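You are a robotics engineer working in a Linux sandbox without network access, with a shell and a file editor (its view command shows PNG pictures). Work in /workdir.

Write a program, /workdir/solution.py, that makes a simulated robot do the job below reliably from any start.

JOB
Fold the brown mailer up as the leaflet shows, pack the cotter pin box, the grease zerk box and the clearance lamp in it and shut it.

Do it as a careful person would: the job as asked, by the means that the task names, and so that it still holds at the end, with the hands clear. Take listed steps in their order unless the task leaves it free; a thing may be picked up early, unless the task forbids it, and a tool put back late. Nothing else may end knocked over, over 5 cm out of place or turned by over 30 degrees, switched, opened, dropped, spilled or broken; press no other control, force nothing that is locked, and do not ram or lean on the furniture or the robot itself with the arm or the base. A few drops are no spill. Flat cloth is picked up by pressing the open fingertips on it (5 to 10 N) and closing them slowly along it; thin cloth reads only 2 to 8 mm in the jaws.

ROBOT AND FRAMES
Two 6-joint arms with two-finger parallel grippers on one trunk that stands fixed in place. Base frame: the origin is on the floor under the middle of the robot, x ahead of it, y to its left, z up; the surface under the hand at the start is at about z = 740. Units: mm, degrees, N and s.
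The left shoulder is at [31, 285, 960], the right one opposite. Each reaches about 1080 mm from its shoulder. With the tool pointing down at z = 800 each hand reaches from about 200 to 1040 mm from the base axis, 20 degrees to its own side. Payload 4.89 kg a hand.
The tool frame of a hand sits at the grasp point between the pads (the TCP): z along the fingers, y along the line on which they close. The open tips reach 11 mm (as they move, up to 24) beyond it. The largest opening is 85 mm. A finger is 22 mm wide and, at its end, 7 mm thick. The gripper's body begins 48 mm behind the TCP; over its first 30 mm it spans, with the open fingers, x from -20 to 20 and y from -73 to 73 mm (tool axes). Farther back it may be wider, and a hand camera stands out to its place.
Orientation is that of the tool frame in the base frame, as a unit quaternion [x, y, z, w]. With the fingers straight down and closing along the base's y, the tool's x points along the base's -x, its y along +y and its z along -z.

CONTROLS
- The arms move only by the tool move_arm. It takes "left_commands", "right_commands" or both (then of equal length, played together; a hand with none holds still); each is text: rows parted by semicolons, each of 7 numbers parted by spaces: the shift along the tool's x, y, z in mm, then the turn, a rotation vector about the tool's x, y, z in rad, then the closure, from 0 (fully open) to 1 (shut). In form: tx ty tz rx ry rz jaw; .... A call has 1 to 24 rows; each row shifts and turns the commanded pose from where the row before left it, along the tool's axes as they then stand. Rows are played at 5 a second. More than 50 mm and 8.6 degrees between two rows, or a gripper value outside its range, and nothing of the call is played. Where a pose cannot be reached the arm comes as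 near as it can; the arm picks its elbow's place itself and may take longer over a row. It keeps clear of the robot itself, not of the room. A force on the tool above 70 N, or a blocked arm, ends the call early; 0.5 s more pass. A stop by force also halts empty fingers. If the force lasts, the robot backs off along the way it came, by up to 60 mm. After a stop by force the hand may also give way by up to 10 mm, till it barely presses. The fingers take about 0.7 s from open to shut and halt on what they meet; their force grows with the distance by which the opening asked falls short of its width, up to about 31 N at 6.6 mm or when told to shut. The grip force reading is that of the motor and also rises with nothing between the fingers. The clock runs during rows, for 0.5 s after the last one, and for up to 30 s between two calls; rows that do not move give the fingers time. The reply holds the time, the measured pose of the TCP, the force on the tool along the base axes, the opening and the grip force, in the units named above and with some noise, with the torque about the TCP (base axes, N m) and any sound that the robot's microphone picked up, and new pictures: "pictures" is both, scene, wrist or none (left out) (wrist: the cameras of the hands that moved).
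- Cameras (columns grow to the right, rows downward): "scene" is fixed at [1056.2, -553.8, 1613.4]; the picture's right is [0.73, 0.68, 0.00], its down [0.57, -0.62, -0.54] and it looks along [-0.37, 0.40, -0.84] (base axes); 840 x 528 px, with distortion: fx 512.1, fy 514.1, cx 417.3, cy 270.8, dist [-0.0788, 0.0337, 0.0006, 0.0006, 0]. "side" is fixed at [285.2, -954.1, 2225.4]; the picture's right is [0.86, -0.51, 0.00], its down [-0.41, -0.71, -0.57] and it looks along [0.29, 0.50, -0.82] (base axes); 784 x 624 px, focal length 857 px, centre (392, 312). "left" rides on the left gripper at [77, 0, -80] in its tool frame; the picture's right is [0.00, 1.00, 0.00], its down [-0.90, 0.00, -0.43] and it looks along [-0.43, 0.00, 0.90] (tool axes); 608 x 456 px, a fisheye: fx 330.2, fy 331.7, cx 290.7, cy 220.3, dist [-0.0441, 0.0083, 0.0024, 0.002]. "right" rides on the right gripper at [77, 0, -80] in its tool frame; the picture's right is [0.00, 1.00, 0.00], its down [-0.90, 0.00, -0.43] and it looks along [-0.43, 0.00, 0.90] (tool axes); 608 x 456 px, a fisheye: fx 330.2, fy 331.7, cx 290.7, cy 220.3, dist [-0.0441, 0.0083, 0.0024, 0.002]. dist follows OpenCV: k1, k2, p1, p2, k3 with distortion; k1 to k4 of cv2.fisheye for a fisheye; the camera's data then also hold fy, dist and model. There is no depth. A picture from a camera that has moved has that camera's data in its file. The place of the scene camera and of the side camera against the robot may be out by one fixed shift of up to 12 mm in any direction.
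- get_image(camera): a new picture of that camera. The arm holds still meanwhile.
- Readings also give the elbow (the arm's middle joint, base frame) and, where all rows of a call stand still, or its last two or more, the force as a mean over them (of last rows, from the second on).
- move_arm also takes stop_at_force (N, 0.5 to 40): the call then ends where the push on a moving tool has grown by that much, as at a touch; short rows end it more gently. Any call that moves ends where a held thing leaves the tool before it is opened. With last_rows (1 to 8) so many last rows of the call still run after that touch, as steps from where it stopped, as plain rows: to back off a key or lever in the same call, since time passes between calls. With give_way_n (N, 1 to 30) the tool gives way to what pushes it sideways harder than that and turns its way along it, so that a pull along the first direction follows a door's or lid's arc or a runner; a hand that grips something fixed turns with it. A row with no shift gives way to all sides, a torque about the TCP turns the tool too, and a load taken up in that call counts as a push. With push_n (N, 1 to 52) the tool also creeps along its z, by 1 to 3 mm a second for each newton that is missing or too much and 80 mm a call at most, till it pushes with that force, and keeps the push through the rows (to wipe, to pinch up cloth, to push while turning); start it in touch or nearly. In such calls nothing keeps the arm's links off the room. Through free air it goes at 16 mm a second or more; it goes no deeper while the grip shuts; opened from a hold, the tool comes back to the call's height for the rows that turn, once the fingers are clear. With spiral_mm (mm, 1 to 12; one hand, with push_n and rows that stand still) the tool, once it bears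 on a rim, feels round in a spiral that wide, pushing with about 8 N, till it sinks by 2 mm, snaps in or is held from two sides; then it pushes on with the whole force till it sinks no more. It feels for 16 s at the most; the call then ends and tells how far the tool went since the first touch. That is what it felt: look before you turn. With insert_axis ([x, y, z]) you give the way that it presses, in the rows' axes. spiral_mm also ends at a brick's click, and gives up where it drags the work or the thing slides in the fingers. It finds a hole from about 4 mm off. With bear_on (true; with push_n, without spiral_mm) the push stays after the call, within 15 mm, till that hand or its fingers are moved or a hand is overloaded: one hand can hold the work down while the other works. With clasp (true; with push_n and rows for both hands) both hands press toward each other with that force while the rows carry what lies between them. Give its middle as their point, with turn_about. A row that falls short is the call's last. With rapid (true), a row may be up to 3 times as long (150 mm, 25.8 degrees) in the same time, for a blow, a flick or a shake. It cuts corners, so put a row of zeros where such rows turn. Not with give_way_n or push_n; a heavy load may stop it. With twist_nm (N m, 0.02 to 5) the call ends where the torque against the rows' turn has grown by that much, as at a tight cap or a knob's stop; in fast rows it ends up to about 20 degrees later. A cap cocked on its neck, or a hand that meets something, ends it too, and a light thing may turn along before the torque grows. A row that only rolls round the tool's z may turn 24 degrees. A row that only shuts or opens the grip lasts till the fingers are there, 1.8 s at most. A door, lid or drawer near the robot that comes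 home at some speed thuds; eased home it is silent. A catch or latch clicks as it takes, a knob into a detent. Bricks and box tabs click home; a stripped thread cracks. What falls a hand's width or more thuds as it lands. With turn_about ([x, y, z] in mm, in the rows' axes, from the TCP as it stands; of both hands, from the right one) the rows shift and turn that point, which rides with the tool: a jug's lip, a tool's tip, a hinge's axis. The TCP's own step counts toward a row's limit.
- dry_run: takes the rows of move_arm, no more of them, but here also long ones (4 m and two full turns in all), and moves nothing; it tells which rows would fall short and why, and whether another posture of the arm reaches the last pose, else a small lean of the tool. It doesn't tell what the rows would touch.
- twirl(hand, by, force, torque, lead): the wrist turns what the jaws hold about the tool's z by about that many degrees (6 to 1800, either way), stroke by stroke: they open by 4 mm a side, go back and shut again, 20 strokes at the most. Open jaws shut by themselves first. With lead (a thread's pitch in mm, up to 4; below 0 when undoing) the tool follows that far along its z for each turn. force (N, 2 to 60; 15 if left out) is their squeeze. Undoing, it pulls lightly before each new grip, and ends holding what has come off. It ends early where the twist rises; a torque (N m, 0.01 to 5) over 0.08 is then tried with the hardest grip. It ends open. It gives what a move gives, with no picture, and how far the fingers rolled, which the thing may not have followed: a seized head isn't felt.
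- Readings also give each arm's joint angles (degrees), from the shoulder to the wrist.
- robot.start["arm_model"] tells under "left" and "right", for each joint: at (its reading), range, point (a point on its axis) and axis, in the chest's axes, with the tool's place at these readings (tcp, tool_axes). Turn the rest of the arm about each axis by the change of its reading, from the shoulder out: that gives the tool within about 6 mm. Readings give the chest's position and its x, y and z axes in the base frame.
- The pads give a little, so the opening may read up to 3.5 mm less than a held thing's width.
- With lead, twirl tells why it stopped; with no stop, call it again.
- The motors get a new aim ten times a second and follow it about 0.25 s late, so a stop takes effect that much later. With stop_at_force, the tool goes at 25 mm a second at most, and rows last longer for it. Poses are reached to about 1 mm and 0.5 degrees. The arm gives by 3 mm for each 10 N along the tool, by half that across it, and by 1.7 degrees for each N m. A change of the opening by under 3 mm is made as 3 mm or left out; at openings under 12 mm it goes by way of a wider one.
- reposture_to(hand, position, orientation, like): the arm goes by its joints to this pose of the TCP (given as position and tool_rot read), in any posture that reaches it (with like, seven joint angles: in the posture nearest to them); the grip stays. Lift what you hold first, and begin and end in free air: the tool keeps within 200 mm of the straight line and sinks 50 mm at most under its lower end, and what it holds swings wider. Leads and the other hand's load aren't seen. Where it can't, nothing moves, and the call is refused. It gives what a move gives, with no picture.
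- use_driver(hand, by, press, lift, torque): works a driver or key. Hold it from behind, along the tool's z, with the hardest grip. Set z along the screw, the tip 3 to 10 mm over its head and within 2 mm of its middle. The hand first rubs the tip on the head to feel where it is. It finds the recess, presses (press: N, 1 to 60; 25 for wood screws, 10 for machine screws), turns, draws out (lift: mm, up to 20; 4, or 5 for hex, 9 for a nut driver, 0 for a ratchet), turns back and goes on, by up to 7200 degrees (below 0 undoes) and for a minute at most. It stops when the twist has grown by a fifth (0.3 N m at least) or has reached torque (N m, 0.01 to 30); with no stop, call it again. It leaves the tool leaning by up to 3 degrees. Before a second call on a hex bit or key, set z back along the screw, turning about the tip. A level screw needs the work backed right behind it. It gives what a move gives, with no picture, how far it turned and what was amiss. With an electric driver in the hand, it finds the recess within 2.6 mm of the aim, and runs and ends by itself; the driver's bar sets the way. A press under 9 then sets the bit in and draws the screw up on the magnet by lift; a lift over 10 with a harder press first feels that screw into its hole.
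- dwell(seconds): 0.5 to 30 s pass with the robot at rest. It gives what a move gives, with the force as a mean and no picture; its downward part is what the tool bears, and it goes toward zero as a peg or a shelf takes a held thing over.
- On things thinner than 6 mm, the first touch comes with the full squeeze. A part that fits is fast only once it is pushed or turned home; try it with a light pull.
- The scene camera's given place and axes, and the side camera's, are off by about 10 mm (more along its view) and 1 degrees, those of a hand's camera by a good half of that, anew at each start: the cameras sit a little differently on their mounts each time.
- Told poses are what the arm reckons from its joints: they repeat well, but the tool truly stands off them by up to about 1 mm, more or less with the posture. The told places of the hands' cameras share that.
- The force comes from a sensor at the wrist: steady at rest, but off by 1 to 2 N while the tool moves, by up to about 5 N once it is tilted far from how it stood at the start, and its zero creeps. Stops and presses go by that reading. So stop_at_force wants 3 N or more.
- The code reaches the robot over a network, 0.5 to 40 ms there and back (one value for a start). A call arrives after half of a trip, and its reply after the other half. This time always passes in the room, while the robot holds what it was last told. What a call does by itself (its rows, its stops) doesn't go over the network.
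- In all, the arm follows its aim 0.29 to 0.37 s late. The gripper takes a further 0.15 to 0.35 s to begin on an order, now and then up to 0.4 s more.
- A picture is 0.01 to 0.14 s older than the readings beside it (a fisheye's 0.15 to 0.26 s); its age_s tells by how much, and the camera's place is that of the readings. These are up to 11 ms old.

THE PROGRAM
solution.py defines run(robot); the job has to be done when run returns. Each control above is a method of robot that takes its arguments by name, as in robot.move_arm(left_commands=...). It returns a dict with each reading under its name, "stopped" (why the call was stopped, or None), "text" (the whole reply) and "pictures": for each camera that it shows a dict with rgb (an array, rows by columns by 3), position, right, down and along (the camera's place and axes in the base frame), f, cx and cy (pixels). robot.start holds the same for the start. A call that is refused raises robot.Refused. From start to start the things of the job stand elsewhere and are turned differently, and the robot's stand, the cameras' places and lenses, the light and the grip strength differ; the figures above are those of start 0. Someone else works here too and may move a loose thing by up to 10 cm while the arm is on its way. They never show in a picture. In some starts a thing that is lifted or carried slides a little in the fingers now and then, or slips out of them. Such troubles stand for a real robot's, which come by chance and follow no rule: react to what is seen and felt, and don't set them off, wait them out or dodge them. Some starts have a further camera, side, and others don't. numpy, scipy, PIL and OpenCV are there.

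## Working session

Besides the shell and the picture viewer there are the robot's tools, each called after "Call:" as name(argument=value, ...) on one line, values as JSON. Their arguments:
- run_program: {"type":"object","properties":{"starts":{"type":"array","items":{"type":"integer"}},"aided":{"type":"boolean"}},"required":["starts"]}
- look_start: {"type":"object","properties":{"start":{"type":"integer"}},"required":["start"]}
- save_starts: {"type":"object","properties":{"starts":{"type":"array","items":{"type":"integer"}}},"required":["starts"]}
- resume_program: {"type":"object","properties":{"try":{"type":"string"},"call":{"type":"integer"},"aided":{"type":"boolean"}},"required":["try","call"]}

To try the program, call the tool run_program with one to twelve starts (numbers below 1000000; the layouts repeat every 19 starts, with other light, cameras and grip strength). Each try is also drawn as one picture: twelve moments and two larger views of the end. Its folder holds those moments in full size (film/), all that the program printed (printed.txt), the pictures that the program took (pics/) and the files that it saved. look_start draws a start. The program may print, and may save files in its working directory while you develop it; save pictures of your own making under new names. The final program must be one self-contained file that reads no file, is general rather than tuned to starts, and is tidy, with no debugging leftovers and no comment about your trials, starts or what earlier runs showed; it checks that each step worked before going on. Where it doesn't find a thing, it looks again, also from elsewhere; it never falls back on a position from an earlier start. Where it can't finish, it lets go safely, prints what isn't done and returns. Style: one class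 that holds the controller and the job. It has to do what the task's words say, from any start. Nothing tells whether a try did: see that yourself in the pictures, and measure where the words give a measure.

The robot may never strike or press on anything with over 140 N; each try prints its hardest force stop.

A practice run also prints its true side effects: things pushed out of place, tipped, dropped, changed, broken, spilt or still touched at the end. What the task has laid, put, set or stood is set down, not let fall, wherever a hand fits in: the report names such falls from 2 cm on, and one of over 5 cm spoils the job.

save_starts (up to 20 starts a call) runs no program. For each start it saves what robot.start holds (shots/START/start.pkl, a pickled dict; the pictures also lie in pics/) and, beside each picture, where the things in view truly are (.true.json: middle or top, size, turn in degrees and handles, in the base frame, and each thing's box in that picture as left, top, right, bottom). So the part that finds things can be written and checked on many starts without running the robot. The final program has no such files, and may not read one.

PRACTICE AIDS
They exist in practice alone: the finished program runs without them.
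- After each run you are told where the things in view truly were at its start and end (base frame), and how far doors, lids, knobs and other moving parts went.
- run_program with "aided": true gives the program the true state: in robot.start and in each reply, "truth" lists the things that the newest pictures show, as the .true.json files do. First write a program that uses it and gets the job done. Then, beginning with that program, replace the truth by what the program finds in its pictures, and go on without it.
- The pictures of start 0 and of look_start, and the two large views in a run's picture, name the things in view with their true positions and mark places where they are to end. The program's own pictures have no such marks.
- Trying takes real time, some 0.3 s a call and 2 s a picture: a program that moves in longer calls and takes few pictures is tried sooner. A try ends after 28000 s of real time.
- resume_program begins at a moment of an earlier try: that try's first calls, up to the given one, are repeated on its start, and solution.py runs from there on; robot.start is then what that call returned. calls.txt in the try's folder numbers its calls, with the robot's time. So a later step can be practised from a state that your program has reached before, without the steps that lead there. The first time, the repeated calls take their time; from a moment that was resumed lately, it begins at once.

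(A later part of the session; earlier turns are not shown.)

Call:
run_program(starts=[6,10,11,13,15,16,17,18], aided=true)

```text
start 6: the program ran to its end; ended at 719 s after 381 calls; force stops 0; side effects: none; picture: runs/047_start6/film.png
truly, at the start (base frame, mm): brown mailer middle [601.0, 14.0, 741.0], turned -109.0 degrees; cotter pin box middle [846.0, 347.0, 748.0], turned 67.0 degrees; brown mailer inside top [605.0, 12.0, 743.0], turned -109.0 degrees; grease zerk box middle [563.0, 270.0, 748.0], turned 14.0 degrees; clearance lamp middle [763.0, -427.0, 748.0], turned 5.0 degrees; brown mailer right inner wall middle [533.0, -189.0, 741.0], turned to 0.0 degrees (shut 90.0, open 0.0); brown mailer right wall top middle [545.0, -152.0, 741.0], turned to 0.0 degrees (shut 90.0, open 0.0); brown mailer left inner wall middle [669.0, 217.0, 741.0], turned to 0.0 degrees (shut 90.0, open 0.0); brown mailer right outer wall middle [558.0, -114.0, 741.0], turned to -0.0 degrees (shut 90.0, open 0.0); brown mailer right back ear middle [649.0, -129.0, 741.0], turned to 0.0 degrees (shut 90.0, open 0.0); brown mailer left wall top middle [657.0, 179.0, 741.0], turned to 0.0 degrees (shut 90.0, open 0.0); brown mailer left outer wall middle [644.0, 142.0, 741.0], turned to -0.0 degrees (shut 90.0, open 0.0); brown mailer left front ear middle [552.0, 157.0, 741.0], turned to -0.0 degrees (shut 90.0, open 0.0); brown mailer right lid wing middle [739.0, -153.0, 741.0], turned to 0.0 degrees (shut 90.0, open 0.0); brown mailer right front ear middle [476.0, -71.0, 741.0], turned to -0.0 degrees (shut 90.0, open 0.0); brown mailer left back ear middle [726.0, 98.0, 741.0], turned to 0.0 degrees (shut 90.0, open 0.0)
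truly, at the end (base frame, mm): brown mailer middle [571.0, 25.0, 741.0], turned -88.0 degrees; cotter pin box middle [572.0, 72.0, 751.0], turned 0.0 degrees; brown mailer inside top [575.0, 25.0, 743.0], turned -88.0 degrees; grease zerk box middle [579.0, -35.0, 751.0], turned 2.0 degrees; clearance lamp middle [574.0, 21.0, 751.0], turned 2.0 degrees; brown mailer right wall top middle [574.0, -70.0, 814.0], turned to 93.3 degrees (shut 90.0, open 0.0); brown mailer left wall top middle [567.0, 120.0, 814.0], turned to 91.7 degrees (shut 90.0, open 0.0); brown mailer right front ear middle [543.0, -71.0, 777.0], turned to 89.5 degrees (shut 90.0, open 0.0); brown mailer right outer wall middle [574.0, -73.0, 778.0], turned to 89.6 degrees (shut 90.0, open 0.0); brown mailer left front ear middle [536.0, 119.0, 777.0], turned to 89.5 degrees (shut 90.0, open 0.0); brown mailer left outer wall middle [567.0, 123.0, 778.0], turned to 89.6 degrees (shut 90.0, open 0.0); brown mailer right inner wall middle [574.0, -66.0, 778.0], turned to 86.1 degrees (shut 90.0, open 0.0); brown mailer right lid wing middle [576.0, -61.0, 785.0], turned to 90.9 degrees (shut 90.0, open 0.0); brown mailer left inner wall middle [567.0, 116.0, 778.0], turned to 87.7 degrees (shut 90.0, open 0.0); brown mailer left lid wing middle [570.0, 112.0, 785.0], turned to 89.9 degrees (shut 90.0, open 0.0); brown mailer right back ear middle [605.0, -69.0, 776.0], turned to 89.5 degrees (shut 90.0, open 0.0)
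truly, parts that move: brown mailer right inner wall turns from 90 (shut) to 0 (open) degrees: 0 at the start, 0 to 109 on the way, 86.1 at the end; brown mailer right wall top turns from 90 (shut) to 0 (open) degrees: 0 at the start, 0 to 93.4 on the way, 93.3 at the end; brown mailer left inner wall turns from 90 (shut) to 0 (open) degrees: 0 at the start, 0 to 108.9 on the way, 87.7 at the end; brown mailer right outer wall turns from 90 (shut) to 0 (open) degrees: -0 at the start, -0.1 to 90.4 on the way, 89.6 at the end; brown mailer right back ear turns from 90 (shut) to 0 (open) degrees: 0 at the start, -22.5 to 157.3 on the way, 89.5 at the end; brown mailer left wall top turns from 90 (shut) to 0 (open) degrees: 0 at the start, -0.6 to 98.2 on the way, 91.7 at the end; brown mailer left outer wall turns from 90 (shut) to 0 (open) degrees: -0 at the start, -0.2 to 90.4 on the way, 89.6 at the end; brown mailer left front ear turns from 90 (shut) to 0 (open) degrees: -0 at the start, -19.8 to 154.3 on the way, 89.5 at the end
DONE 381

start 10: the program ran to its end; ended at 721 s after 381 calls; force stops 0; side effects: none; picture: runs/047_start10/film.png
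truly, at the start (base frame, mm): brown mailer middle [676.0, -34.0, 741.0], turned -58.0 degrees; cotter pin box middle [632.0, 419.0, 748.0], turned 43.0 degrees; brown mailer inside top [679.0, -32.0, 743.0], turned -58.0 degrees; grease zerk box middle [666.0, 318.0, 748.0], turned -17.0 degrees; clearance lamp middle [771.0, -334.0, 748.0], turned -173.0 degrees; brown mailer right front ear middle [661.0, -184.0, 741.0], turned to -0.0 degrees (shut 90.0, open 0.0); brown mailer front wall middle [597.0, -83.0, 741.0], turned to -0.0 degrees (shut 90.0, open 0.0); brown mailer right outer wall middle [747.0, -148.0, 741.0], turned to -0.0 degrees (shut 90.0, open 0.0); brown mailer right wall top middle [768.0, -182.0, 741.0], turned to 0.0 degrees (shut 90.0, open 0.0); brown mailer right inner wall middle [789.0, -215.0, 741.0], turned to 0.0 degrees (shut 90.0, open 0.0); brown mailer left inner wall middle [562.0, 148.0, 741.0], turned to 0.0 degrees (shut 90.0, open 0.0); brown mailer left wall top middle [583.0, 115.0, 741.0], turned to 0.0 degrees (shut 90.0, open 0.0); brown mailer right back ear middle [817.0, -87.0, 741.0], turned to 0.0 degrees (shut 90.0, open 0.0); brown mailer left back ear middle [690.0, 117.0, 741.0], turned to 0.0 degrees (shut 90.0, open 0.0); brown mailer left lid wing middle [771.0, 160.0, 741.0], turned to 0.0 degrees (shut 90.0, open 0.0); brown mailer left front ear middle [534.0, 20.0, 741.0], turned to -0.0 degrees (shut 90.0, open 0.0)
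truly, at the end (base frame, mm): brown mailer middle [623.0, -19.0, 741.0], turned -86.0 degrees; cotter pin box middle [624.0, 27.0, 751.0], turned 8.0 degrees; brown mailer inside top [627.0, -19.0, 743.0], turned -86.0 degrees; grease zerk box middle [631.0, -71.0, 751.0], turned 2.0 degrees; clearance lamp middle [628.0, -24.0, 751.0], turned -177.0 degrees; brown mailer left wall top middle [616.0, 76.0, 814.0], turned to 93.0 degrees (shut 90.0, open 0.0); brown mailer right wall top middle [630.0, -114.0, 814.0], turned to 90.4 degrees (shut 90.0, open 0.0); brown mailer left front ear middle [585.0, 74.0, 777.0], turned to 89.5 degrees (shut 90.0, open 0.0); brown mailer left outer wall middle [616.0, 79.0, 778.0], turned to 89.6 degrees (shut 90.0, open 0.0); brown mailer right outer wall middle [630.0, -117.0, 778.0], turned to 89.6 degrees (shut 90.0, open 0.0); brown mailer left inner wall middle [616.0, 72.0, 778.0], turned to 86.4 degrees (shut 90.0, open 0.0); brown mailer right inner wall middle [629.0, -110.0, 779.0], turned to 89.0 degrees (shut 90.0, open 0.0); brown mailer left lid wing middle [619.0, 67.0, 785.0], turned to 91.7 degrees (shut 90.0, open 0.0); brown mailer right lid wing middle [631.0, -105.0, 785.0], turned to 92.3 degrees (shut 90.0, open 0.0); brown mailer left back ear middle [647.0, 78.0, 776.0], turned to 89.5 degrees (shut 90.0, open 0.0); brown mailer lid middle [623.0, -19.0, 812.0], turned to 91.4 degrees (shut 90.0, open 0.0)
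truly, parts that move: brown mailer right front ear turns from 90 (shut) to 0 (open) degrees: -0 at the start, -18.8 to 152.6 on the way, 89.5 at the end; brown mailer front wall turns from 90 (shut) to 0 (open) degrees: -0 at the start, -4.6 to 144.8 on the way, 89.3 at the end; brown mailer right outer wall turns from 90 (shut) to 0 (open) degrees: -0 at the start, -0 to 90.4 on the way, 89.6 at the end; brown mailer right wall top turns from 90 (shut) to 0 (open) degrees: 0 at the start, -0.1 to 90.6 on the way, 90.4 at the end; brown mailer right inner wall turns from 90 (shut) to 0 (open) degrees: 0 at the start, 0 to 109.3 on the way, 89 at the end; brown mailer left inner wall turns from 90 (shut) to 0 (open) degrees: 0 at the start, 0 to 108.9 on the way, 86.4 at the end; brown mailer left wall top turns from 90 (shut) to 0 (open) degrees: 0 at the start, -0.6 to 98.8 on the way, 93 at the end; brown mailer right back ear turns from 90 (shut) to 0 (open) degrees: 0 at the start, -21.7 to 156.4 on the way, 89.5 at the end
DONE 381

start 11: the program ran to its end; ended at 715 s after 386 calls; force stops 0; side effects: none; picture: runs/047_start11/film.png
truly, at the start (base frame, mm): brown mailer middle [742.0, -81.0, 741.0], turned -152.0 degrees; cotter pin box middle [663.0, 263.0, 748.0], turned -18.0 degrees; brown mailer inside top [744.0, -85.0, 743.0], turned -152.0 degrees; grease zerk box middle [752.0, 173.0, 748.0], turned -8.0 degrees; clearance lamp middle [635.0, -448.0, 748.0], turned -149.0 degrees; brown mailer right back ear middle [679.0, -218.0, 741.0], turned to 0.0 degrees (shut 90.0, open 0.0); brown mailer right wall top middle [588.0, -163.0, 741.0], turned to 0.0 degrees (shut 90.0, open 0.0); brown mailer right inner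 wall middle [553.0, -182.0, 741.0], turned to 0.0 degrees (shut 90.0, open 0.0); brown mailer right outer wall middle [623.0, -145.0, 741.0], turned to -0.0 degrees (shut 90.0, open 0.0); brown mailer right lid wing middle [728.0, -297.0, 741.0], turned to 0.0 degrees (shut 90.0, open 0.0); brown mailer right front ear middle [593.0, -57.0, 741.0], turned to -0.0 degrees (shut 90.0, open 0.0); brown mailer back wall middle [786.0, -163.0, 741.0], turned to -0.0 degrees (shut 90.0, open 0.0); brown mailer lid middle [829.0, -244.0, 741.0], turned to -0.0 degrees (shut 90.0, open 0.0); brown mailer front wall middle [699.0, 1.0, 741.0], turned to 0.0 degrees (shut 90.0, open 0.0); brown mailer tuck flap middle [870.0, -321.0, 741.0], turned to -0.0 degrees (shut 90.0, open 0.0); brown mailer left front ear middle [805.0, 56.0, 741.0], turned to -0.0 degrees (shut 90.0, open 0.0)
truly, at the end (base frame, mm): brown mailer middle [573.0, -56.0, 741.0], turned -87.0 degrees; cotter pin box middle [578.0, -8.0, 751.0], turned 2.0 degrees; brown mailer inside top [577.0, -56.0, 743.0], turned -87.0 degrees; grease zerk box middle [586.0, -114.0, 751.0], turned 3.0 degrees; clearance lamp middle [577.0, -62.0, 751.0], turned -178.0 degrees; brown mailer left wall top middle [568.0, 39.0, 814.0], turned to 93.0 degrees (shut 90.0, open 0.0); brown mailer right wall top middle [578.0, -151.0, 814.0], turned to 93.7 degrees (shut 90.0, open 0.0); brown mailer left front ear middle [536.0, 37.0, 777.0], turned to 89.5 degrees (shut 90.0, open 0.0); brown mailer right front ear middle [546.0, -153.0, 777.0], turned to 89.5 degrees (shut 90.0, open 0.0); brown mailer left outer wall middle [568.0, 42.0, 778.0], turned to 89.6 degrees (shut 90.0, open 0.0); brown mailer right outer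 wall middle [578.0, -155.0, 778.0], turned to 89.6 degrees (shut 90.0, open 0.0); brown mailer left inner wall middle [568.0, 35.0, 778.0], turned to 86.4 degrees (shut 90.0, open 0.0); brown mailer right inner wall middle [578.0, -148.0, 778.0], turned to 85.7 degrees (shut 90.0, open 0.0); brown mailer left lid wing middle [570.0, 30.0, 785.0], turned to 92.3 degrees (shut 90.0, open 0.0); brown mailer right lid wing middle [579.0, -142.0, 785.0], turned to 92.8 degrees (shut 90.0, open 0.0); brown mailer right back ear middle [609.0, -150.0, 776.0], turned to 89.5 degrees (shut 90.0, open 0.0)
truly, parts that move: brown mailer right back ear turns from 90 (shut) to 0 (open) degrees: 0 at the start, -23.5 to 156.6 on the way, 89.5 at the end; brown mailer right wall top turns from 90 (shut) to 0 (open) degrees: 0 at the start, 0 to 97.9 on the way, 93.7 at the end; brown mailer right inner wall turns from 90 (shut) to 0 (open) degrees: 0 at the start, 0 to 105.4 on the way, 85.7 at the end; brown mailer right outer wall turns from 90 (shut) to 0 (open) degrees: -0 at the start, -0.1 to 90.4 on the way, 89.6 at the end; brown mailer right lid wing turns from 90 (shut) to 0 (open) degrees: 0 at the start, -0.2 to 161.5 on the way, 92.8 at the end; brown mailer right front ear turns from 90 (shut) to 0 (open) degrees: -0 at the start, -18.4 to 154.8 on the way, 89.5 at the end; brown mailer back wall turns from 90 (shut) to 0 (open) degrees: -0 at the start, -1.6 to 146.3 on the way, 91 at the end; brown mailer lid turns from 90 (shut) to 0 (open) degrees: -0 at the start, -7.8 to 91.4 on the way, 91.4 at the end
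DONE 386

start 13: the program ran to its end; ended at 719 s after 386 calls; force stops 0; side effects: none; picture: runs/047_start13/film.png
truly, at the start (base frame, mm): brown mailer middle [697.0, 57.0, 741.0], turned -131.0 degrees; cotter pin box middle [673.0, 342.0, 748.0], turned -175.0 degrees; brown mailer inside top [700.0, 55.0, 743.0], turned -131.0 degrees; grease zerk box middle [921.0, 350.0, 748.0], turned -132.0 degrees; clearance lamp middle [639.0, -263.0, 748.0], turned 98.0 degrees; brown mailer right inner wall middle [557.0, -105.0, 741.0], turned to 0.0 degrees (shut 90.0, open 0.0); brown mailer right wall top middle [583.0, -75.0, 741.0], turned to 0.0 degrees (shut 90.0, open 0.0); brown mailer right outer wall middle [609.0, -45.0, 741.0], turned to -0.0 degrees (shut 90.0, open 0.0); brown mailer right back ear middle [688.0, -93.0, 741.0], turned to 0.0 degrees (shut 90.0, open 0.0); brown mailer right front ear middle [549.0, 26.0, 741.0], turned to -0.0 degrees (shut 90.0, open 0.0); brown mailer right lid wing middle [762.0, -149.0, 741.0], turned to 0.0 degrees (shut 90.0, open 0.0); brown mailer left front ear middle [706.0, 208.0, 741.0], turned to -0.0 degrees (shut 90.0, open 0.0); brown mailer back wall middle [768.0, -3.0, 741.0], turned to -0.0 degrees (shut 90.0, open 0.0); brown mailer front wall middle [627.0, 118.0, 741.0], turned to 0.0 degrees (shut 90.0, open 0.0); brown mailer lid middle [837.0, -63.0, 741.0], turned to -0.0 degrees (shut 90.0, open 0.0); brown mailer left outer wall middle [785.0, 160.0, 741.0], turned to -0.0 degrees (shut 90.0, open 0.0)
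truly, at the end (base frame, mm): brown mailer middle [574.0, 58.0, 741.0], turned -88.0 degrees; cotter pin box middle [581.0, 106.0, 751.0], turned -179.0 degrees; brown mailer inside top [578.0, 58.0, 743.0], turned -88.0 degrees; grease zerk box middle [580.0, 0.0, 751.0], turned -178.0 degrees; clearance lamp middle [576.0, 53.0, 751.0], turned -178.0 degrees; brown mailer right wall top middle [577.0, -37.0, 814.0], turned to 93.0 degrees (shut 90.0, open 0.0); brown mailer left wall top middle [570.0, 153.0, 814.0], turned to 93.1 degrees (shut 90.0, open 0.0); brown mailer right front ear middle [545.0, -38.0, 777.0], turned to 89.5 degrees (shut 90.0, open 0.0); brown mailer left front ear middle [539.0, 152.0, 777.0], turned to 89.5 degrees (shut 90.0, open 0.0); brown mailer right outer wall middle [577.0, -41.0, 778.0], turned to 89.6 degrees (shut 90.0, open 0.0); brown mailer left outer wall middle [570.0, 156.0, 778.0], turned to 89.6 degrees (shut 90.0, open 0.0); brown mailer right inner wall middle [577.0, -33.0, 778.0], turned to 86.4 degrees (shut 90.0, open 0.0); brown mailer right lid wing middle [578.0, -29.0, 785.0], turned to 91.0 degrees (shut 90.0, open 0.0); brown mailer left inner wall middle [570.0, 149.0, 778.0], turned to 86.4 degrees (shut 90.0, open 0.0); brown mailer left lid wing middle [573.0, 145.0, 785.0], turned to 90.6 degrees (shut 90.0, open 0.0); brown mailer right back ear middle [607.0, -36.0, 776.0], turned to 89.5 degrees (shut 90.0, open 0.0)
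truly, parts that move: brown mailer right inner wall turns from 90 (shut) to 0 (open) degrees: 0 at the start, 0 to 109.3 on the way, 86.4 at the end; brown mailer right wall top turns from 90 (shut) to 0 (open) degrees: 0 at the start, 0 to 93.2 on the way, 93 at the end; brown mailer right outer wall turns from 90 (shut) to 0 (open) degrees: -0 at the start, -0 to 90.3 on the way, 89.6 at the end; brown mailer right back ear turns from 90 (shut) to 0 (open) degrees: 0 at the start, -21.7 to 155.6 on the way, 89.5 at the end; brown mailer right front ear turns from 90 (shut) to 0 (open) degrees: -0 at the start, -21.8 to 155.1 on the way, 89.5 at the end; brown mailer right lid wing turns from 90 (shut) to 0 (open) degrees: 0 at the start, 0 to 158.6 on the way, 91 at the end; brown mailer left front ear turns from 90 (shut) to 0 (open) degrees: -0 at the start, -21.8 to 154.8 on the way, 89.5 at the end; brown mailer back wall turns from 90 (shut) to 0 (open) degrees: -0 at the start, -1.4 to 145.6 on the way, 91 at the end
DONE 386

start 15: the program ran to its end; ended at 710 s after 376 calls; force stops 0; side effects: none; picture: runs/047_start15/film.png
truly, at the start (base frame, mm): brown mailer middle [672.0, 52.0, 741.0], turned -64.0 degrees; cotter pin box middle [794.0, 530.0, 748.0], turned -58.0 degrees; brown mailer inside top [676.0, 54.0, 743.0], turned -64.0 degrees; grease zerk box middle [713.0, 303.0, 748.0], turned 77.0 degrees; clearance lamp middle [668.0, -198.0, 748.0], turned -12.0 degrees; brown mailer right front ear middle [644.0, -96.0, 741.0], turned to -0.0 degrees (shut 90.0, open 0.0); brown mailer right wall top middle [750.0, -104.0, 741.0], turned to 0.0 degrees (shut 90.0, open 0.0); brown mailer right inner wall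 middle [767.0, -139.0, 741.0], turned to 0.0 degrees (shut 90.0, open 0.0); brown mailer right outer wall middle [732.0, -68.0, 741.0], turned to -0.0 degrees (shut 90.0, open 0.0); brown mailer front wall middle [589.0, 11.0, 741.0], turned to -0.0 degrees (shut 90.0, open 0.0); brown mailer right back ear middle [808.0, -14.0, 741.0], turned to 0.0 degrees (shut 90.0, open 0.0); brown mailer left inner wall middle [577.0, 244.0, 741.0], turned to 0.0 degrees (shut 90.0, open 0.0); brown mailer left back ear middle [701.0, 201.0, 741.0], turned to 0.0 degrees (shut 90.0, open 0.0); brown mailer left wall top middle [594.0, 209.0, 741.0], turned to 0.0 degrees (shut 90.0, open 0.0); brown mailer left lid wing middle [786.0, 237.0, 741.0], turned to 0.0 degrees (shut 90.0, open 0.0); brown mailer left outer wall middle [612.0, 173.0, 741.0], turned to -0.0 degrees (shut 90.0, open 0.0)
truly, at the end (base frame, mm): brown mailer middle [621.0, 2.0, 741.0], turned -86.0 degrees; cotter pin box middle [625.0, 52.0, 751.0], turned 3.0 degrees; brown mailer inside top [625.0, 2.0, 743.0], turned -86.0 degrees; grease zerk box middle [629.0, -53.0, 751.0], turned 3.0 degrees; clearance lamp middle [625.0, -1.0, 751.0], turned 4.0 degrees; brown mailer left wall top middle [614.0, 97.0, 814.0], turned to 93.1 degrees (shut 90.0, open 0.0); brown mailer right wall top middle [628.0, -93.0, 814.0], turned to 93.3 degrees (shut 90.0, open 0.0); brown mailer left front ear middle [583.0, 94.0, 777.0], turned to 89.5 degrees (shut 90.0, open 0.0); brown mailer right front ear middle [597.0, -95.0, 777.0], turned to 89.5 degrees (shut 90.0, open 0.0); brown mailer left outer wall middle [614.0, 100.0, 778.0], turned to 89.6 degrees (shut 90.0, open 0.0); brown mailer right outer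 wall middle [628.0, -96.0, 778.0], turned to 89.6 degrees (shut 90.0, open 0.0); brown mailer left inner wall middle [615.0, 93.0, 778.0], turned to 86.4 degrees (shut 90.0, open 0.0); brown mailer right inner wall middle [628.0, -89.0, 778.0], turned to 86.1 degrees (shut 90.0, open 0.0); brown mailer left lid wing middle [617.0, 88.0, 785.0], turned to 91.6 degrees (shut 90.0, open 0.0); brown mailer right lid wing middle [629.0, -83.0, 785.0], turned to 93.7 degrees (shut 90.0, open 0.0); brown mailer left back ear middle [645.0, 99.0, 776.0], turned to 89.5 degrees (shut 90.0, open 0.0)
truly, parts that move: brown mailer right front ear turns from 90 (shut) to 0 (open) degrees: -0 at the start, -18.6 to 153.4 on the way, 89.5 at the end; brown mailer right wall top turns from 90 (shut) to 0 (open) degrees: 0 at the start, -0.1 to 93.6 on the way, 93.3 at the end; brown mailer right inner wall turns from 90 (shut) to 0 (open) degrees: 0 at the start, 0 to 108.6 on the way, 86.1 at the end; brown mailer right outer wall turns from 90 (shut) to 0 (open) degrees: -0 at the start, -0 to 90.4 on the way, 89.6 at the end; brown mailer front wall turns from 90 (shut) to 0 (open) degrees: -0 at the start, -5 to 144.7 on the way, 89.4 at the end; brown mailer right back ear turns from 90 (shut) to 0 (open) degrees: 0 at the start, -23.9 to 156.9 on the way, 89.5 at the end; brown mailer left inner wall turns from 90 (shut) to 0 (open) degrees: 0 at the start, 0 to 101.4 on the way, 86.4 at the end; brown mailer left back ear turns from 90 (shut) to 0 (open) degrees: 0 at the start, -23.9 to 156.3 on the way, 89.5 at the end
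DONE 376

start 16: the program ran to its end; ended at 451 s after 219 calls; force stops 0; side effects: order box front is still touched; picture: runs/047_start16/film.png
truly, at the start (base frame, mm): brown mailer middle [655.0, 54.0, 741.0], turned -89.0 degrees; cotter pin box middle [787.0, 277.0, 748.0], turned 83.0 degrees; brown mailer inside top [659.0, 54.0, 743.0], turned -89.0 degrees; grease zerk box middle [645.0, 369.0, 748.0], turned -153.0 degrees; clearance lamp middle [621.0, -373.0, 748.0], turned 118.0 degrees; brown mailer right inner wall middle [658.0, -160.0, 741.0], turned to 0.0 degrees (shut 90.0, open 0.0); brown mailer right wall top middle [658.0, -120.0, 741.0], turned to 0.0 degrees (shut 90.0, open 0.0); brown mailer right outer wall middle [657.0, -81.0, 741.0], turned to -0.0 degrees (shut 90.0, open 0.0); brown mailer right front ear middle [565.0, -67.0, 741.0], turned to -0.0 degrees (shut 90.0, open 0.0); brown mailer right back ear middle [748.0, -64.0, 741.0], turned to 0.0 degrees (shut 90.0, open 0.0); brown mailer left inner wall middle [651.0, 268.0, 741.0], turned to 0.0 degrees (shut 90.0, open 0.0); brown mailer left wall top middle [652.0, 229.0, 741.0], turned to 0.0 degrees (shut 90.0, open 0.0); brown mailer right lid wing middle [841.0, -57.0, 741.0], turned to 0.0 degrees (shut 90.0, open 0.0); brown mailer left front ear middle [561.0, 173.0, 741.0], turned to -0.0 degrees (shut 90.0, open 0.0); brown mailer left outer wall middle [652.0, 189.0, 741.0], turned to -0.0 degrees (shut 90.0, open 0.0); brown mailer front wall middle [562.0, 53.0, 741.0], turned to -0.0 degrees (shut 90.0, open 0.0)
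truly, at the end (base frame, mm): brown mailer middle [578.0, 51.0, 753.0], turned -87.0 degrees; cotter pin box middle [787.0, 277.0, 748.0], turned 83.0 degrees; brown mailer inside top [582.0, 52.0, 755.0], turned -87.0 degrees; grease zerk box middle [645.0, 369.0, 748.0], turned -153.0 degrees; clearance lamp middle [621.0, -373.0, 748.0], turned 118.0 degrees; brown mailer front wall middle [521.0, 52.0, 789.0], turned to 89.4 degrees (shut 90.0, open 0.0); brown mailer left front ear middle [512.0, 171.0, 776.0], turned to -5.4 degrees (shut 90.0, open 0.0); brown mailer left outer wall middle [570.0, 185.0, 742.0], turned to 4.3 degrees (shut 90.0, open 0.0); brown mailer back wall middle [641.0, 59.0, 789.0], turned to 79.2 degrees (shut 90.0, open 0.0); brown mailer left back ear middle [638.0, 178.0, 775.0], turned to -9.2 degrees (shut 90.0, open 0.0); brown mailer left wall top middle [568.0, 225.0, 742.0], turned to 1.4 degrees (shut 90.0, open 0.0); brown mailer right front ear middle [552.0, -42.0, 798.0], turned to 88.3 degrees (shut 90.0, open 0.0); brown mailer lid middle [657.0, 69.0, 878.0], turned to -0.1 degrees (shut 90.0, open 0.0); brown mailer left lid wing middle [651.0, 182.0, 866.0], turned to 0.0 degrees (shut 90.0, open 0.0); brown mailer right back ear middle [621.0, -37.0, 802.0], turned to 88.8 degrees (shut 90.0, open 0.0); brown mailer left inner wall middle [565.0, 264.0, 742.0], turned to 0.9 degrees (shut 90.0, open 0.0)
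truly, parts that move: brown mailer right inner wall turns from 90 (shut) to 0 (open) degrees: 0 at the start, 0 to 116.8 on the way, 25.9 at the end; brown mailer right wall top turns from 90 (shut) to 0 (open) degrees: 0 at the start, 0 to 83.3 on the way, 1.2 at the end; brown mailer right outer wall turns from 90 (shut) to 0 (open) degrees: -0 at the start, -0.1 to 90.4 on the way, 32.3 at the end; brown mailer right front ear turns from 90 (shut) to 0 (open) degrees: -0 at the start, -17 to 154.9 on the way, 88.3 at the end; brown mailer right back ear turns from 90 (shut) to 0 (open) degrees: 0 at the start, -22.7 to 156.1 on the way, 88.8 at the end; brown mailer left inner wall turns from 90 (shut) to 0 (open) degrees: 0 at the start, 0 to 0.9 on the way, 0.9 at the end; brown mailer left wall top turns from 90 (shut) to 0 (open) degrees: 0 at the start, -0.6 to 3.5 on the way, 1.4 at the end; brown mailer right lid wing turns from 90 (shut) to 0 (open) degrees: 0 at the start, -0.5 to 1.5 on the way, 1.4 at the end
FAILED right side wall 218 the right outer panel does not stay folded ['<lambda>', 'lock_side', 'persist']

start 17: the program ran to its end; ended at 765 s after 416 calls; force stops 0; side effects: none; picture: runs/047_start17/film.png
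truly, at the start (base frame, mm): brown mailer middle [701.0, -71.0, 741.0], turned -111.0 degrees; cotter pin box middle [867.0, 188.0, 748.0], turned 50.0 degrees; brown mailer inside top [705.0, -72.0, 743.0], turned -111.0 degrees; grease zerk box middle [645.0, 184.0, 748.0], turned -155.0 degrees; clearance lamp middle [769.0, -443.0, 748.0], turned 24.0 degrees; brown mailer right inner wall middle [624.0, -270.0, 741.0], turned to 0.0 degrees (shut 90.0, open 0.0); brown mailer right wall top middle [638.0, -234.0, 741.0], turned to 0.0 degrees (shut 90.0, open 0.0); brown mailer right back ear middle [743.0, -216.0, 741.0], turned to 0.0 degrees (shut 90.0, open 0.0); brown mailer left front ear middle [660.0, 74.0, 741.0], turned to -0.0 degrees (shut 90.0, open 0.0); brown mailer right outer wall middle [653.0, -197.0, 741.0], turned to -0.0 degrees (shut 90.0, open 0.0); brown mailer right lid wing middle [832.0, -244.0, 741.0], turned to 0.0 degrees (shut 90.0, open 0.0); brown mailer front wall middle [615.0, -37.0, 741.0], turned to -0.0 degrees (shut 90.0, open 0.0); brown mailer left outer wall middle [750.0, 55.0, 741.0], turned to -0.0 degrees (shut 90.0, open 0.0); brown mailer left wall top middle [765.0, 92.0, 741.0], turned to 0.0 degrees (shut 90.0, open 0.0); brown mailer right front ear middle [573.0, -150.0, 741.0], turned to -0.0 degrees (shut 90.0, open 0.0); brown mailer left inner wall middle [779.0, 129.0, 741.0], turned to 0.0 degrees (shut 90.0, open 0.0)
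truly, at the end (base frame, mm): brown mailer middle [615.0, -60.0, 741.0], turned -88.0 degrees; cotter pin box middle [619.0, -13.0, 751.0], turned 2.0 degrees; brown mailer inside top [619.0, -60.0, 743.0], turned -88.0 degrees; grease zerk box middle [622.0, -117.0, 751.0], turned -179.0 degrees; clearance lamp middle [616.0, -64.0, 751.0], turned 3.0 degrees; brown mailer left wall top middle [611.0, 35.0, 814.0], turned to 93.0 degrees (shut 90.0, open 0.0); brown mailer right wall top middle [619.0, -155.0, 814.0], turned to 93.3 degrees (shut 90.0, open 0.0); brown mailer left front ear middle [579.0, 34.0, 777.0], turned to 89.5 degrees (shut 90.0, open 0.0); brown mailer right front ear middle [588.0, -156.0, 777.0], turned to 89.5 degrees (shut 90.0, open 0.0); brown mailer left outer wall middle [611.0, 38.0, 778.0], turned to 89.6 degrees (shut 90.0, open 0.0); brown mailer right outer wall middle [619.0, -158.0, 778.0], turned to 89.6 degrees (shut 90.0, open 0.0); brown mailer left inner wall middle [611.0, 31.0, 778.0], turned to 86.4 degrees (shut 90.0, open 0.0); brown mailer right inner wall middle [619.0, -151.0, 778.0], turned to 86.1 degrees (shut 90.0, open 0.0); brown mailer left lid wing middle [613.0, 26.0, 785.0], turned to 91.3 degrees (shut 90.0, open 0.0); brown mailer right lid wing middle [621.0, -145.0, 785.0], turned to 93.6 degrees (shut 90.0, open 0.0); brown mailer left back ear middle [642.0, 36.0, 776.0], turned to 89.5 degrees (shut 90.0, open 0.0)
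truly, parts that move: brown mailer right inner wall turns from 90 (shut) to 0 (open) degrees: 0 at the start, 0 to 109.2 on the way, 86.1 at the end; brown mailer right wall top turns from 90 (shut) to 0 (open) degrees: 0 at the start, 0 to 94.5 on the way, 93.3 at the end; brown mailer right back ear turns from 90 (shut) to 0 (open) degrees: 0 at the start, -22.1 to 155.5 on the way, 89.5 at the end; brown mailer left front ear turns from 90 (shut) to 0 (open) degrees: -0 at the start, -19.3 to 153.3 on the way, 89.5 at the end; brown mailer right outer wall turns from 90 (shut) to 0 (open) degrees: -0 at the start, -0 to 90.4 on the way, 89.6 at the end; brown mailer right lid wing turns from 90 (shut) to 0 (open) degrees: 0 at the start, -0.2 to 161.4 on the way, 93.6 at the end; brown mailer front wall turns from 90 (shut) to 0 (open) degrees: -0 at the start, -4.9 to 145 on the way, 89.4 at the end; brown mailer left outer wall turns from 90 (shut) to 0 (open) degrees: -0 at the start, -0.2 to 90.4 on the way, 89.6 at the end
DONE 416

start 18: the program ran to its end; ended at 753 s after 415 calls; force stops 0; side effects: none; picture: runs/047_start18/film.png
truly, at the start (base frame, mm): brown mailer middle [726.0, -74.0, 741.0], turned -118.0 degrees; cotter pin box middle [757.0, 344.0, 748.0], turned -49.0 degrees; brown mailer inside top [729.0, -76.0, 743.0], turned -118.0 degrees; grease zerk box middle [652.0, 309.0, 748.0], turned -47.0 degrees; clearance lamp middle [762.0, -362.0, 748.0], turned -118.0 degrees; brown mailer right inner wall middle [626.0, -263.0, 741.0], turned to 0.0 degrees (shut 90.0, open 0.0); brown mailer right wall top middle [644.0, -228.0, 741.0], turned to 0.0 degrees (shut 90.0, open 0.0); brown mailer right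 outer wall middle [663.0, -193.0, 741.0], turned to -0.0 degrees (shut 90.0, open 0.0); brown mailer right back ear middle [751.0, -223.0, 741.0], turned to 0.0 degrees (shut 90.0, open 0.0); brown mailer right front ear middle [589.0, -137.0, 741.0], turned to -0.0 degrees (shut 90.0, open 0.0); brown mailer left front ear middle [701.0, 75.0, 741.0], turned to -0.0 degrees (shut 90.0, open 0.0); brown mailer right lid wing middle [835.0, -260.0, 741.0], turned to 0.0 degrees (shut 90.0, open 0.0); brown mailer front wall middle [644.0, -30.0, 741.0], turned to -0.0 degrees (shut 90.0, open 0.0); brown mailer back wall middle [808.0, -117.0, 741.0], turned to -0.0 degrees (shut 90.0, open 0.0); brown mailer left wall top middle [807.0, 81.0, 741.0], turned to 0.0 degrees (shut 90.0, open 0.0); brown mailer left inner wall middle [826.0, 116.0, 741.0], turned to 0.0 degrees (shut 90.0, open 0.0)
truly, at the end (base frame, mm): brown mailer middle [617.0, -66.0, 741.0], turned -88.0 degrees; cotter pin box middle [623.0, -13.0, 751.0], turned 2.0 degrees; brown mailer inside top [621.0, -66.0, 743.0], turned -88.0 degrees; grease zerk box middle [624.0, -118.0, 751.0], turned 2.0 degrees; clearance lamp middle [620.0, -70.0, 751.0], turned -178.0 degrees; brown mailer left wall top middle [614.0, 29.0, 814.0], turned to 90.7 degrees (shut 90.0, open 0.0); brown mailer right wall top middle [621.0, -161.0, 814.0], turned to 93.4 degrees (shut 90.0, open 0.0); brown mailer left front ear middle [582.0, 28.0, 777.0], turned to 89.5 degrees (shut 90.0, open 0.0); brown mailer left outer wall middle [614.0, 32.0, 778.0], turned to 89.6 degrees (shut 90.0, open 0.0); brown mailer right front ear middle [589.0, -162.0, 777.0], turned to 89.5 degrees (shut 90.0, open 0.0); brown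 mailer right outer wall middle [621.0, -165.0, 778.0], turned to 89.6 degrees (shut 90.0, open 0.0); brown mailer left inner wall middle [614.0, 25.0, 778.0], turned to 88.7 degrees (shut 90.0, open 0.0); brown mailer left lid wing middle [616.0, 20.0, 785.0], turned to 92.0 degrees (shut 90.0, open 0.0); brown mailer right inner wall middle [621.0, -157.0, 778.0], turned to 86.1 degrees (shut 90.0, open 0.0); brown mailer right lid wing middle [623.0, -152.0, 785.0], turned to 91.3 degrees (shut 90.0, open 0.0); brown mailer left back ear middle [644.0, 30.0, 776.0], turned to 89.5 degrees (shut 90.0, open 0.0)
truly, parts that move: brown mailer right inner wall turns from 90 (shut) to 0 (open) degrees: 0 at the start, 0 to 109.1 on the way, 86.1 at the end; brown mailer right wall top turns from 90 (shut) to 0 (open) degrees: 0 at the start, 0 to 93.6 on the way, 93.4 at the end; brown mailer right outer wall turns from 90 (shut) to 0 (open) degrees: -0 at the start, -0 to 90.4 on the way, 89.6 at the end; brown mailer right back ear turns from 90 (shut) to 0 (open) degrees: 0 at the start, -21.4 to 155.1 on the way, 89.5 at the end; brown mailer right front ear turns from 90 (shut) to 0 (open) degrees: -0 at the start, -18.9 to 157.3 on the way, 89.5 at the end; brown mailer left front ear turns from 90 (shut) to 0 (open) degrees: -0 at the start, -18.9 to 153.7 on the way, 89.5 at the end; brown mailer right lid wing turns from 90 (shut) to 0 (open) degrees: 0 at the start, -0.1 to 160.8 on the way, 91.3 at the end; brown mailer front wall turns from 90 (shut) to 0 (open) degrees: -0 at the start, -5 to 144.8 on the way, 89.3 at the end
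DONE 415
```

```bash
cd /workdir; sed -n '/== 2/,$p' runs/047_start16/log.txt | cut -c1-175 | head -120
```

```text
# == 2 right side wall call 87
88 t178 lock_side/grip_front l [516.2 102.6 797.7] F[ 0.1  0.2 -0.8] w38.1 f0.0
89 t180 grip_front/grip l [516.1 102.6 797.7] F[ 0.2 -0.2 -0.1] w2.7 f34.2
90 t180 lock_side/grip_front l [516.1 102.7 797.7] F[ 0.5  0.6 -0.3] w2.7 f34.1
91 t182 inspect/park r [ 541.8 -170.4 1017.1] F[ 1.  -0.3 -0.7] w0.0 f30.7
92 t183 look/wait 
# 93 loc ok [574.8  57.3 -87.1] 0.78 err [-0.2 -0.7 -0.1] Ba84/83 Li1/1
94 t187 persist/fold_ears r [678.3 -80.  770.1] F[ 2.5 -1.4  0.1] w0.0 f31.3
95 t192 persist/fold_ears r [614.2  -5.3 799.3] F[-1.7 -0.7 -1.5] w0.0 f30.7
96 t196 fold_ears/wait 
97 t199 persist/fold_ears r [601.9 -76.1 776.3] F[ 0.6  0.  -1.5] w0.0 f30.7
98 t202 persist/fold_ears r [486.4 -77.2 807.8] F[ 0.1 -0.4 -0.7] w0.0 f31.5
99 t206 persist/fold_ears r [552.  -16.2 809. ] F[ 2.5 -1.3 -1.5] w0.0 f31.1
100 t211 fold_ears/wait 
101 t214 persist/fold_ears r [553.8 -71.6 808. ] F[ 1.1  0.1 -1.1] w0.0 f31.2
102 t215 persist/fold_ears r [ 556.  -122.1  862.4] F[ 0.3  0.3 -1.6] w0.0 f31.0
103 t219 fold_ears/right_back r [723.  -22.8 833.1] F[ 2.9 -1.3  0.1] w0.0 f30.8
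104 t222 fold_ears/right_back r [637.5 -28.4 863.7] F[ 7.2 -1.6  3.2] w0.0 f31.4
105 t224 fold_ears/right_back r [698.2 -25.1 850.3] F[ 2.3 -0.6  0.6] w0.0 f30.7
106 t225 fold_ears/right_back r [ 704.9 -164.7  879.9] F[ 1.9 -0.5  0.3] w0.0 f30.8
107 t228 inspect/park r [ 651.1 -163.7 1015.2] F[ 2.5 -0.4  0. ] w0.0 f30.9
108 t229 look/wait 
# 109 loc ok [575.5  57.8 -87.1] 0.79 err [ 0.5 -0.2 -0.1] Ba84/83 Li1/1 rfe90/90 rbe90/89
110 t232 close/raise_side r [ 565.9 -245.8  771.3] F[ 1.3 -0.7 -0.3] w0.0 f30.3
111 t234 close/raise_side l [516.3 110.6 804.3] F[ 0.3 -0.4 -0.3] w2.7 f34.0
112 t235 close/raise_side r [ 563.3 -201.4  771.2] F[ 1.1 -0.8 -0.8] w0.0 f31.0
113 t237 close/raise_side l [517.5 103.5 803.5] F[-0.3  5.5 13.4] w2.7 f33.6
114 t241 close/raise_side r [555.7 -49.3 882.9] F[ 1.7 -0.7 -0.6] w0.0 f31.5
115 t242 close/roll_side r [572.8 -42.6 892.5] F[ 0.3 -0.5 -1. ] w0.0 f30.9
116 t244 close/roll_side r [573.6 -50.3 873.4] F[ 0.5 -0.4 -0.3] w58.5 f0.2
117 t248 close/roll_side r [572.6 -28.2 805.9] F[ 0.8  0.  -0.7] w58.5 f0.0
118 t250 close/roll_side r [572.5 -20.7 793.1] F[ 0.4 -0.2 -1.2] w46.2 f0.1
119 t252 close/roll_side r [572.1 -24.8 786.6] F[ 0.2  0.  -1.2] w37.7 f0.0
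120 t253 close/roll_side r [572.3 -28.7 780.1] F[ 0.1  0.4 -0.8] w29.6 f0.0
121 t255 close/roll_side r [572.5 -33.1 777. ] F[ 0.5  0.4 -0.7] w20.4 f0.0
122 t256 close/roll_side r [572.9 -39.1 777.1] F[-1.4 -2.2 -0.9] w3.1 f33.6
123 t258 roll_side/grip r [573.3 -38.5 777.3] F[-0.2 -0.4 -1.1] w10.9 f0.1
124 t262 close/roll_side r [573.1 -38.4 768.4] F[ 0.1 -0.6  1.4] w10.9 f0.1
      >> stopped in row 15 (right hand): the force on the tool changed by as much as was asked; the commanded pose now lies on the row's line, as far along as the tool got
125 t263 close/roll_side r [573.  -38.4 768.5] F[ 0.2 -0.4  1.2] w10.9 f0.1
126 t265 close/roll_side r [573.5 -34.9 776.6] F[ 0.4 -0.7 -1.8] w16.0 f0.0
127 t266 close/roll_side r [573.9 -38.3 776.8] F[ 0.9 -3.  -1.5] w3.1 f33.5
128 t268 roll_side/grip r [573.2 -37.5 776.9] F[-0.1 -0.1 -1.3] w10.9 f0.0
129 t272 close/roll_side r [573.4 -37.3 768.3] F[ 0.2 -0.6  1. ] w10.9 f0.0
      >> stopped in row 14 (right hand): the force on the tool changed by as much as was asked; the commanded pose now lies on the row's line, as far along as the tool got
130 t273 close/roll_side r [573.4 -37.3 768.3] F[ 0.6 -0.8  0.9] w10.9 f0.0
131 t274 close/roll_side r [573.2 -34.4 776.9] F[ 0.7 -0.5 -1.2] w16.0 f0.0
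132 t276 close/roll_side r [573.7 -38.1 776.8] F[ 0.8 -3.4 -1.3] w3.1 f33.5
133 t278 roll_side/grip r [572.8 -37.4 776.7] F[ 0.1 -0.5 -1.4] w10.9 f0.1
134 t282 close/roll_side r [573.2 -37.4 768.3] F[ 0.2 -0.4  0.6] w10.9 f0.0
      >> stopped in row 15 (right hand): the force on the tool changed by as much as was asked; the commanded pose now lies on the row's line, as far along as the tool got
135 t283 close/roll_side r [573.2 -37.4 768.3] F[ 0.7 -0.6  0.4] w10.9 f0.0
136 t284 close/roll_side r [573.1 -34.7 777.8] F[-0.2 -0.3 -1.6] w16.0 f0.0
137 t286 roll_side/grip r [573.1 -34.7 777.8] F[-0.4 -0.3 -1.5] w25.8 f0.1
138 t287 close/roll_side r [573.1 -37.3 855.4] F[ 0.2  0.1 -1.8] w25.8 f0.1
139 t289 close/press_rim r [572.5 -33.3 847.3] F[ 0.4 -0.7 -0.5] w0.0 f30.8
140 t292 close/press_rim r [573.  -33.1 828.2] F[ 0.3 -0.7 -0.1] w0.0 f30.9
141 t294 close/press_rim r [ 523.3 -160.   932.1] F[-0.1  0.  -1.3] w0.0 f30.8
142 t296 inspect/park r [ 540.8 -169.  1015.7] F[ 1.2 -0.2 -0.2] w0.0 f31.4
143 t297 look/wait 
# 144 loc ok [576.4  55.9 -87.2] 0.78 err [ 0.4 -0.1 -0.2] Ba81/80 Li0/1 ro1/?
145 t300 close/raise_side r [ 566.  -246.8  770.7] F[ 1.2 -0.7  0.2] w0.0 f30.6
146 t301 close/raise_side l [517.2 111.4 811.8] F[-0.7 -1.6  4.7] w2.7 f33.7
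147 t303 close/raise_side r [ 563.2 -202.2  771. ] F[ 1.5 -1.  -0.3] w0.0 f31.2
148 t305 close/raise_side l [517.1 103.4 804. ] F[-0.3  0.7  0. ] w2.7 f33.9
149 t309 close/raise_side r [556.5 -50.3 883.2] F[ 1.2 -1.8 -0.1] w0.0 f31.3
150 t310 close/roll_side r [573.9 -44.5 893.2] F[ 0.3 -0.4 -0.4] w0.0 f30.8
151 t312 close/roll_side r [574.6 -51.4 874.1] F[ 1.1 -1.9  0.1] w58.5 f0.1
152 t316 close/roll_side r [573.8 -29.3 806.6] F[-0.7  0.3  1.8] w58.8 f0.7
153 t318 close/roll_side r [573.1 -21.6 793.9] F[ 0.9 -1.6  2. ] w46.2 f1.2
154 t320 close/roll_side r [573.3 -25.5 787.3] F[ 0.6 -1.3  1.8] w37.7 f1.3
155 t322 close/roll_side r [573.1 -30.  781.9] F[ 0.6 -0.6  0.2] w27.9 f1.6
      >> stopped in row 4 (right hand): the held thing left the tool; the commanded pose is now the measured one
156 t322 close/roll_side r [573.7 -30.1 781.8] F[-0.3 -1.3  1.9] w27.9 f1.5
157 t324 close/roll_side r [574.1 -34.1 778.8] F[-0.2  0.1  1.8] w20.1 f1.6
      >> stopped in row 4 (right hand): the held thing left the tool; the commanded pose is now the measured one
158 t325 close/roll_side r [574.1 -34.1 778.6] F[ 0.2 -0.3  1.8] w20.1 f0.8
159 t327 close/roll_side r [573.8 -39.5 777.2] F[ 0.3 -1.1  0. ] w9.2 f38.8
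160 t328 roll_side/grip r [573.9 -39.  778.1] F[-0.4  1.  -0.9] w11.2 f0.7
161 t331 close/roll_side r [574.2 -39.2 771.6] F[-1.  -0.3  2.3] w11.2 f0.2
      >> stopped in row 13 (right hand): the force on the tool changed by as much as was asked; the commanded pose now lies on the row's line, as far along as the tool got
162 t332 close/roll_side r [574.2 -39.1 771.6] F[-0.6 -0.1  2.5] w11.2 f0.4
163 t334 close/roll_side r [573.5 -36.3 776.6] F[ 0.2  0.1 -1.5] w16.3 f0.5
164 t337 close/roll_side r [573.9 -39.5 776.5] F[ 0.2 -0.7 -1.1] w9.2 f38.9
165 t338 roll_side/grip r [573.8 -39.3 776.5] F[-0.3  0.8 -1.2] w11.2 f0.3
166 t341 close/roll_side r [573.9 -38.8 771.5] F[-1.2  0.1  2. ] w11.2 f0.4
      >> stopped in row 13 (right hand): the force on the tool changed by as much as was asked; the commanded pose now lies on the row's line, as far along as the tool got
167 t342 close/roll_side r [573.5 -39.  771.5] F[1.6 1.3 2.2] w11.2 f0.9
168 t344 close/roll_side r [573.5 -37.  776.6] F[-0.4  0.5 -1.6] w16.3 f0.6
169 t346 close/roll_side r [574.3 -39.9 776.1] F[-0.2  0.  -1.1] w9.2 f38.9
170 t347 roll_side/grip r [573.8 -40.  776.9] F[ 0.2  0.2 -0.7] w11.2 f0.4
171 t350 close/roll_side r [574.3 -39.3 771.5] F[-0.4  0.2  1.5] w11.2 f0.1
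      >> stopped in row 13 (right hand): the force on the tool changed by as much as was asked; the commanded pose now lies on the row's line, as far along as the tool got
172 t352 close/roll_side r [573.9 -39.8 771.5] F[-0.1 -0.5  2.5] w11.2 f0.1
173 t353 close/roll_side r [573.6 -36.9 776.3] F[ 0.   0.2 -1.9] w16.0 f0.1
174 t355 roll_side/grip r [573.6 -36.7 776.4] F[ 0.6  0.2 -0.5] w26.5 f0.0
175 t356 close/roll_side r [573.  -39.7 854. ] F[-0.3 -0.3 -1.1] w25.8 f0.1
176 t358 close/press_rim r [573.7 -35.4 847. ] F[ 0.4 -0.1  0.6] w0.0 f29.4
177 t360 close/press_rim r [573.5 -34.7 843.5] F[-0.5  0.1  2.2] w0.0 f30.0
      >> stopped in row 11 (right hand): the force on the tool changed by as much as was asked; the commanded pose now lies on the row's line, as far along as the tool got
178 t362 close/press_rim r [ 524.  -162.3  933.3] F[ 0.1  0.2 -0.8] w0.0 f29.0
179 t364 inspect/park r [ 541.6 -171.8 1016.5] F[ 1.2 -0.1 -0.7] w0.0 f29.2
180 t365 look/wait 
# 181 loc ok [577.2  54.8 -87. ] 0.79 err [ 0.2 -1.2  0. ] Ba83/82 Li1/1 ro51/? ri88/70
182 t368 close/raise_side r [ 568.2 -248.   770.4] F[ 1.4 -0.7  0.3] w0.0 f29.3
183 t370 close/raise_side l [517.4 111.6 811.6] F[-0.6 -1.2  3.8] w2.7 f33.9
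184 t371 close/raise_side r [ 565.3 -202.9  770.7] F[ 1.9 -0.2 -0.2] w0.0 f29.0
185 t373 close/raise_side l [517.4 103.  804.3] F[ 0.9 -0.1 -0.5] w2.7 f34.2
186 t377 close/raise_side r [557.4 -50.8 882.8] F[ 1.2 -1.  -0.2] w0.0 f29.0
187 t378 close/roll_side r [575.7 -44.4 893. ] F[ 0.3  0.2 -0.4] w0.0 f29.4
188 t380 close/roll_side r [576.3 -51.6 873.2] F[1.1 0.4 0.3] w57.5 f0.0
189 t385 close/roll_side r [575.4 -30.5 807.6] F[ 2.9 -1.6  4.2] w62.6 f1.9
190 t387 close/roll_side r [575.2 -23.  799. ] F[ 0.  -5.2 13.5] w63.6 f20.1
191 t388 close/roll_side r [575.6 -27.  796.1] F[-0.3 -3.6 20.1] w66.3 f15.2
192 t390 close/roll_side r [576.8 -31.1 793.8] F[ 0.3 -5.1 27.5] w66.0 f14.0
193 t391 close/roll_side r [577.1 -34.1 792.2] F[ 1.2 -2.5 31. ] w66.6 f13.6
194 t393 close/roll_side r [577.5 -38.1 791.9] F[ 1.1 -0.1 31. ] w66.6 f12.3
195 t400 roll_side/grip r [578.7 -39.  795.3] F[-0.6 -1.9  5.3] w61.9 f9.1
196 t401 close/roll_side r [579.  -40.5 794.5] F[-0.6 -1.4  3.2] w60.9 f4.8
      >> stopped in row 3 (right hand): the force on the tool changed by as much as was asked; the commanded pose now lies on the row's line, as far along as the tool got
```

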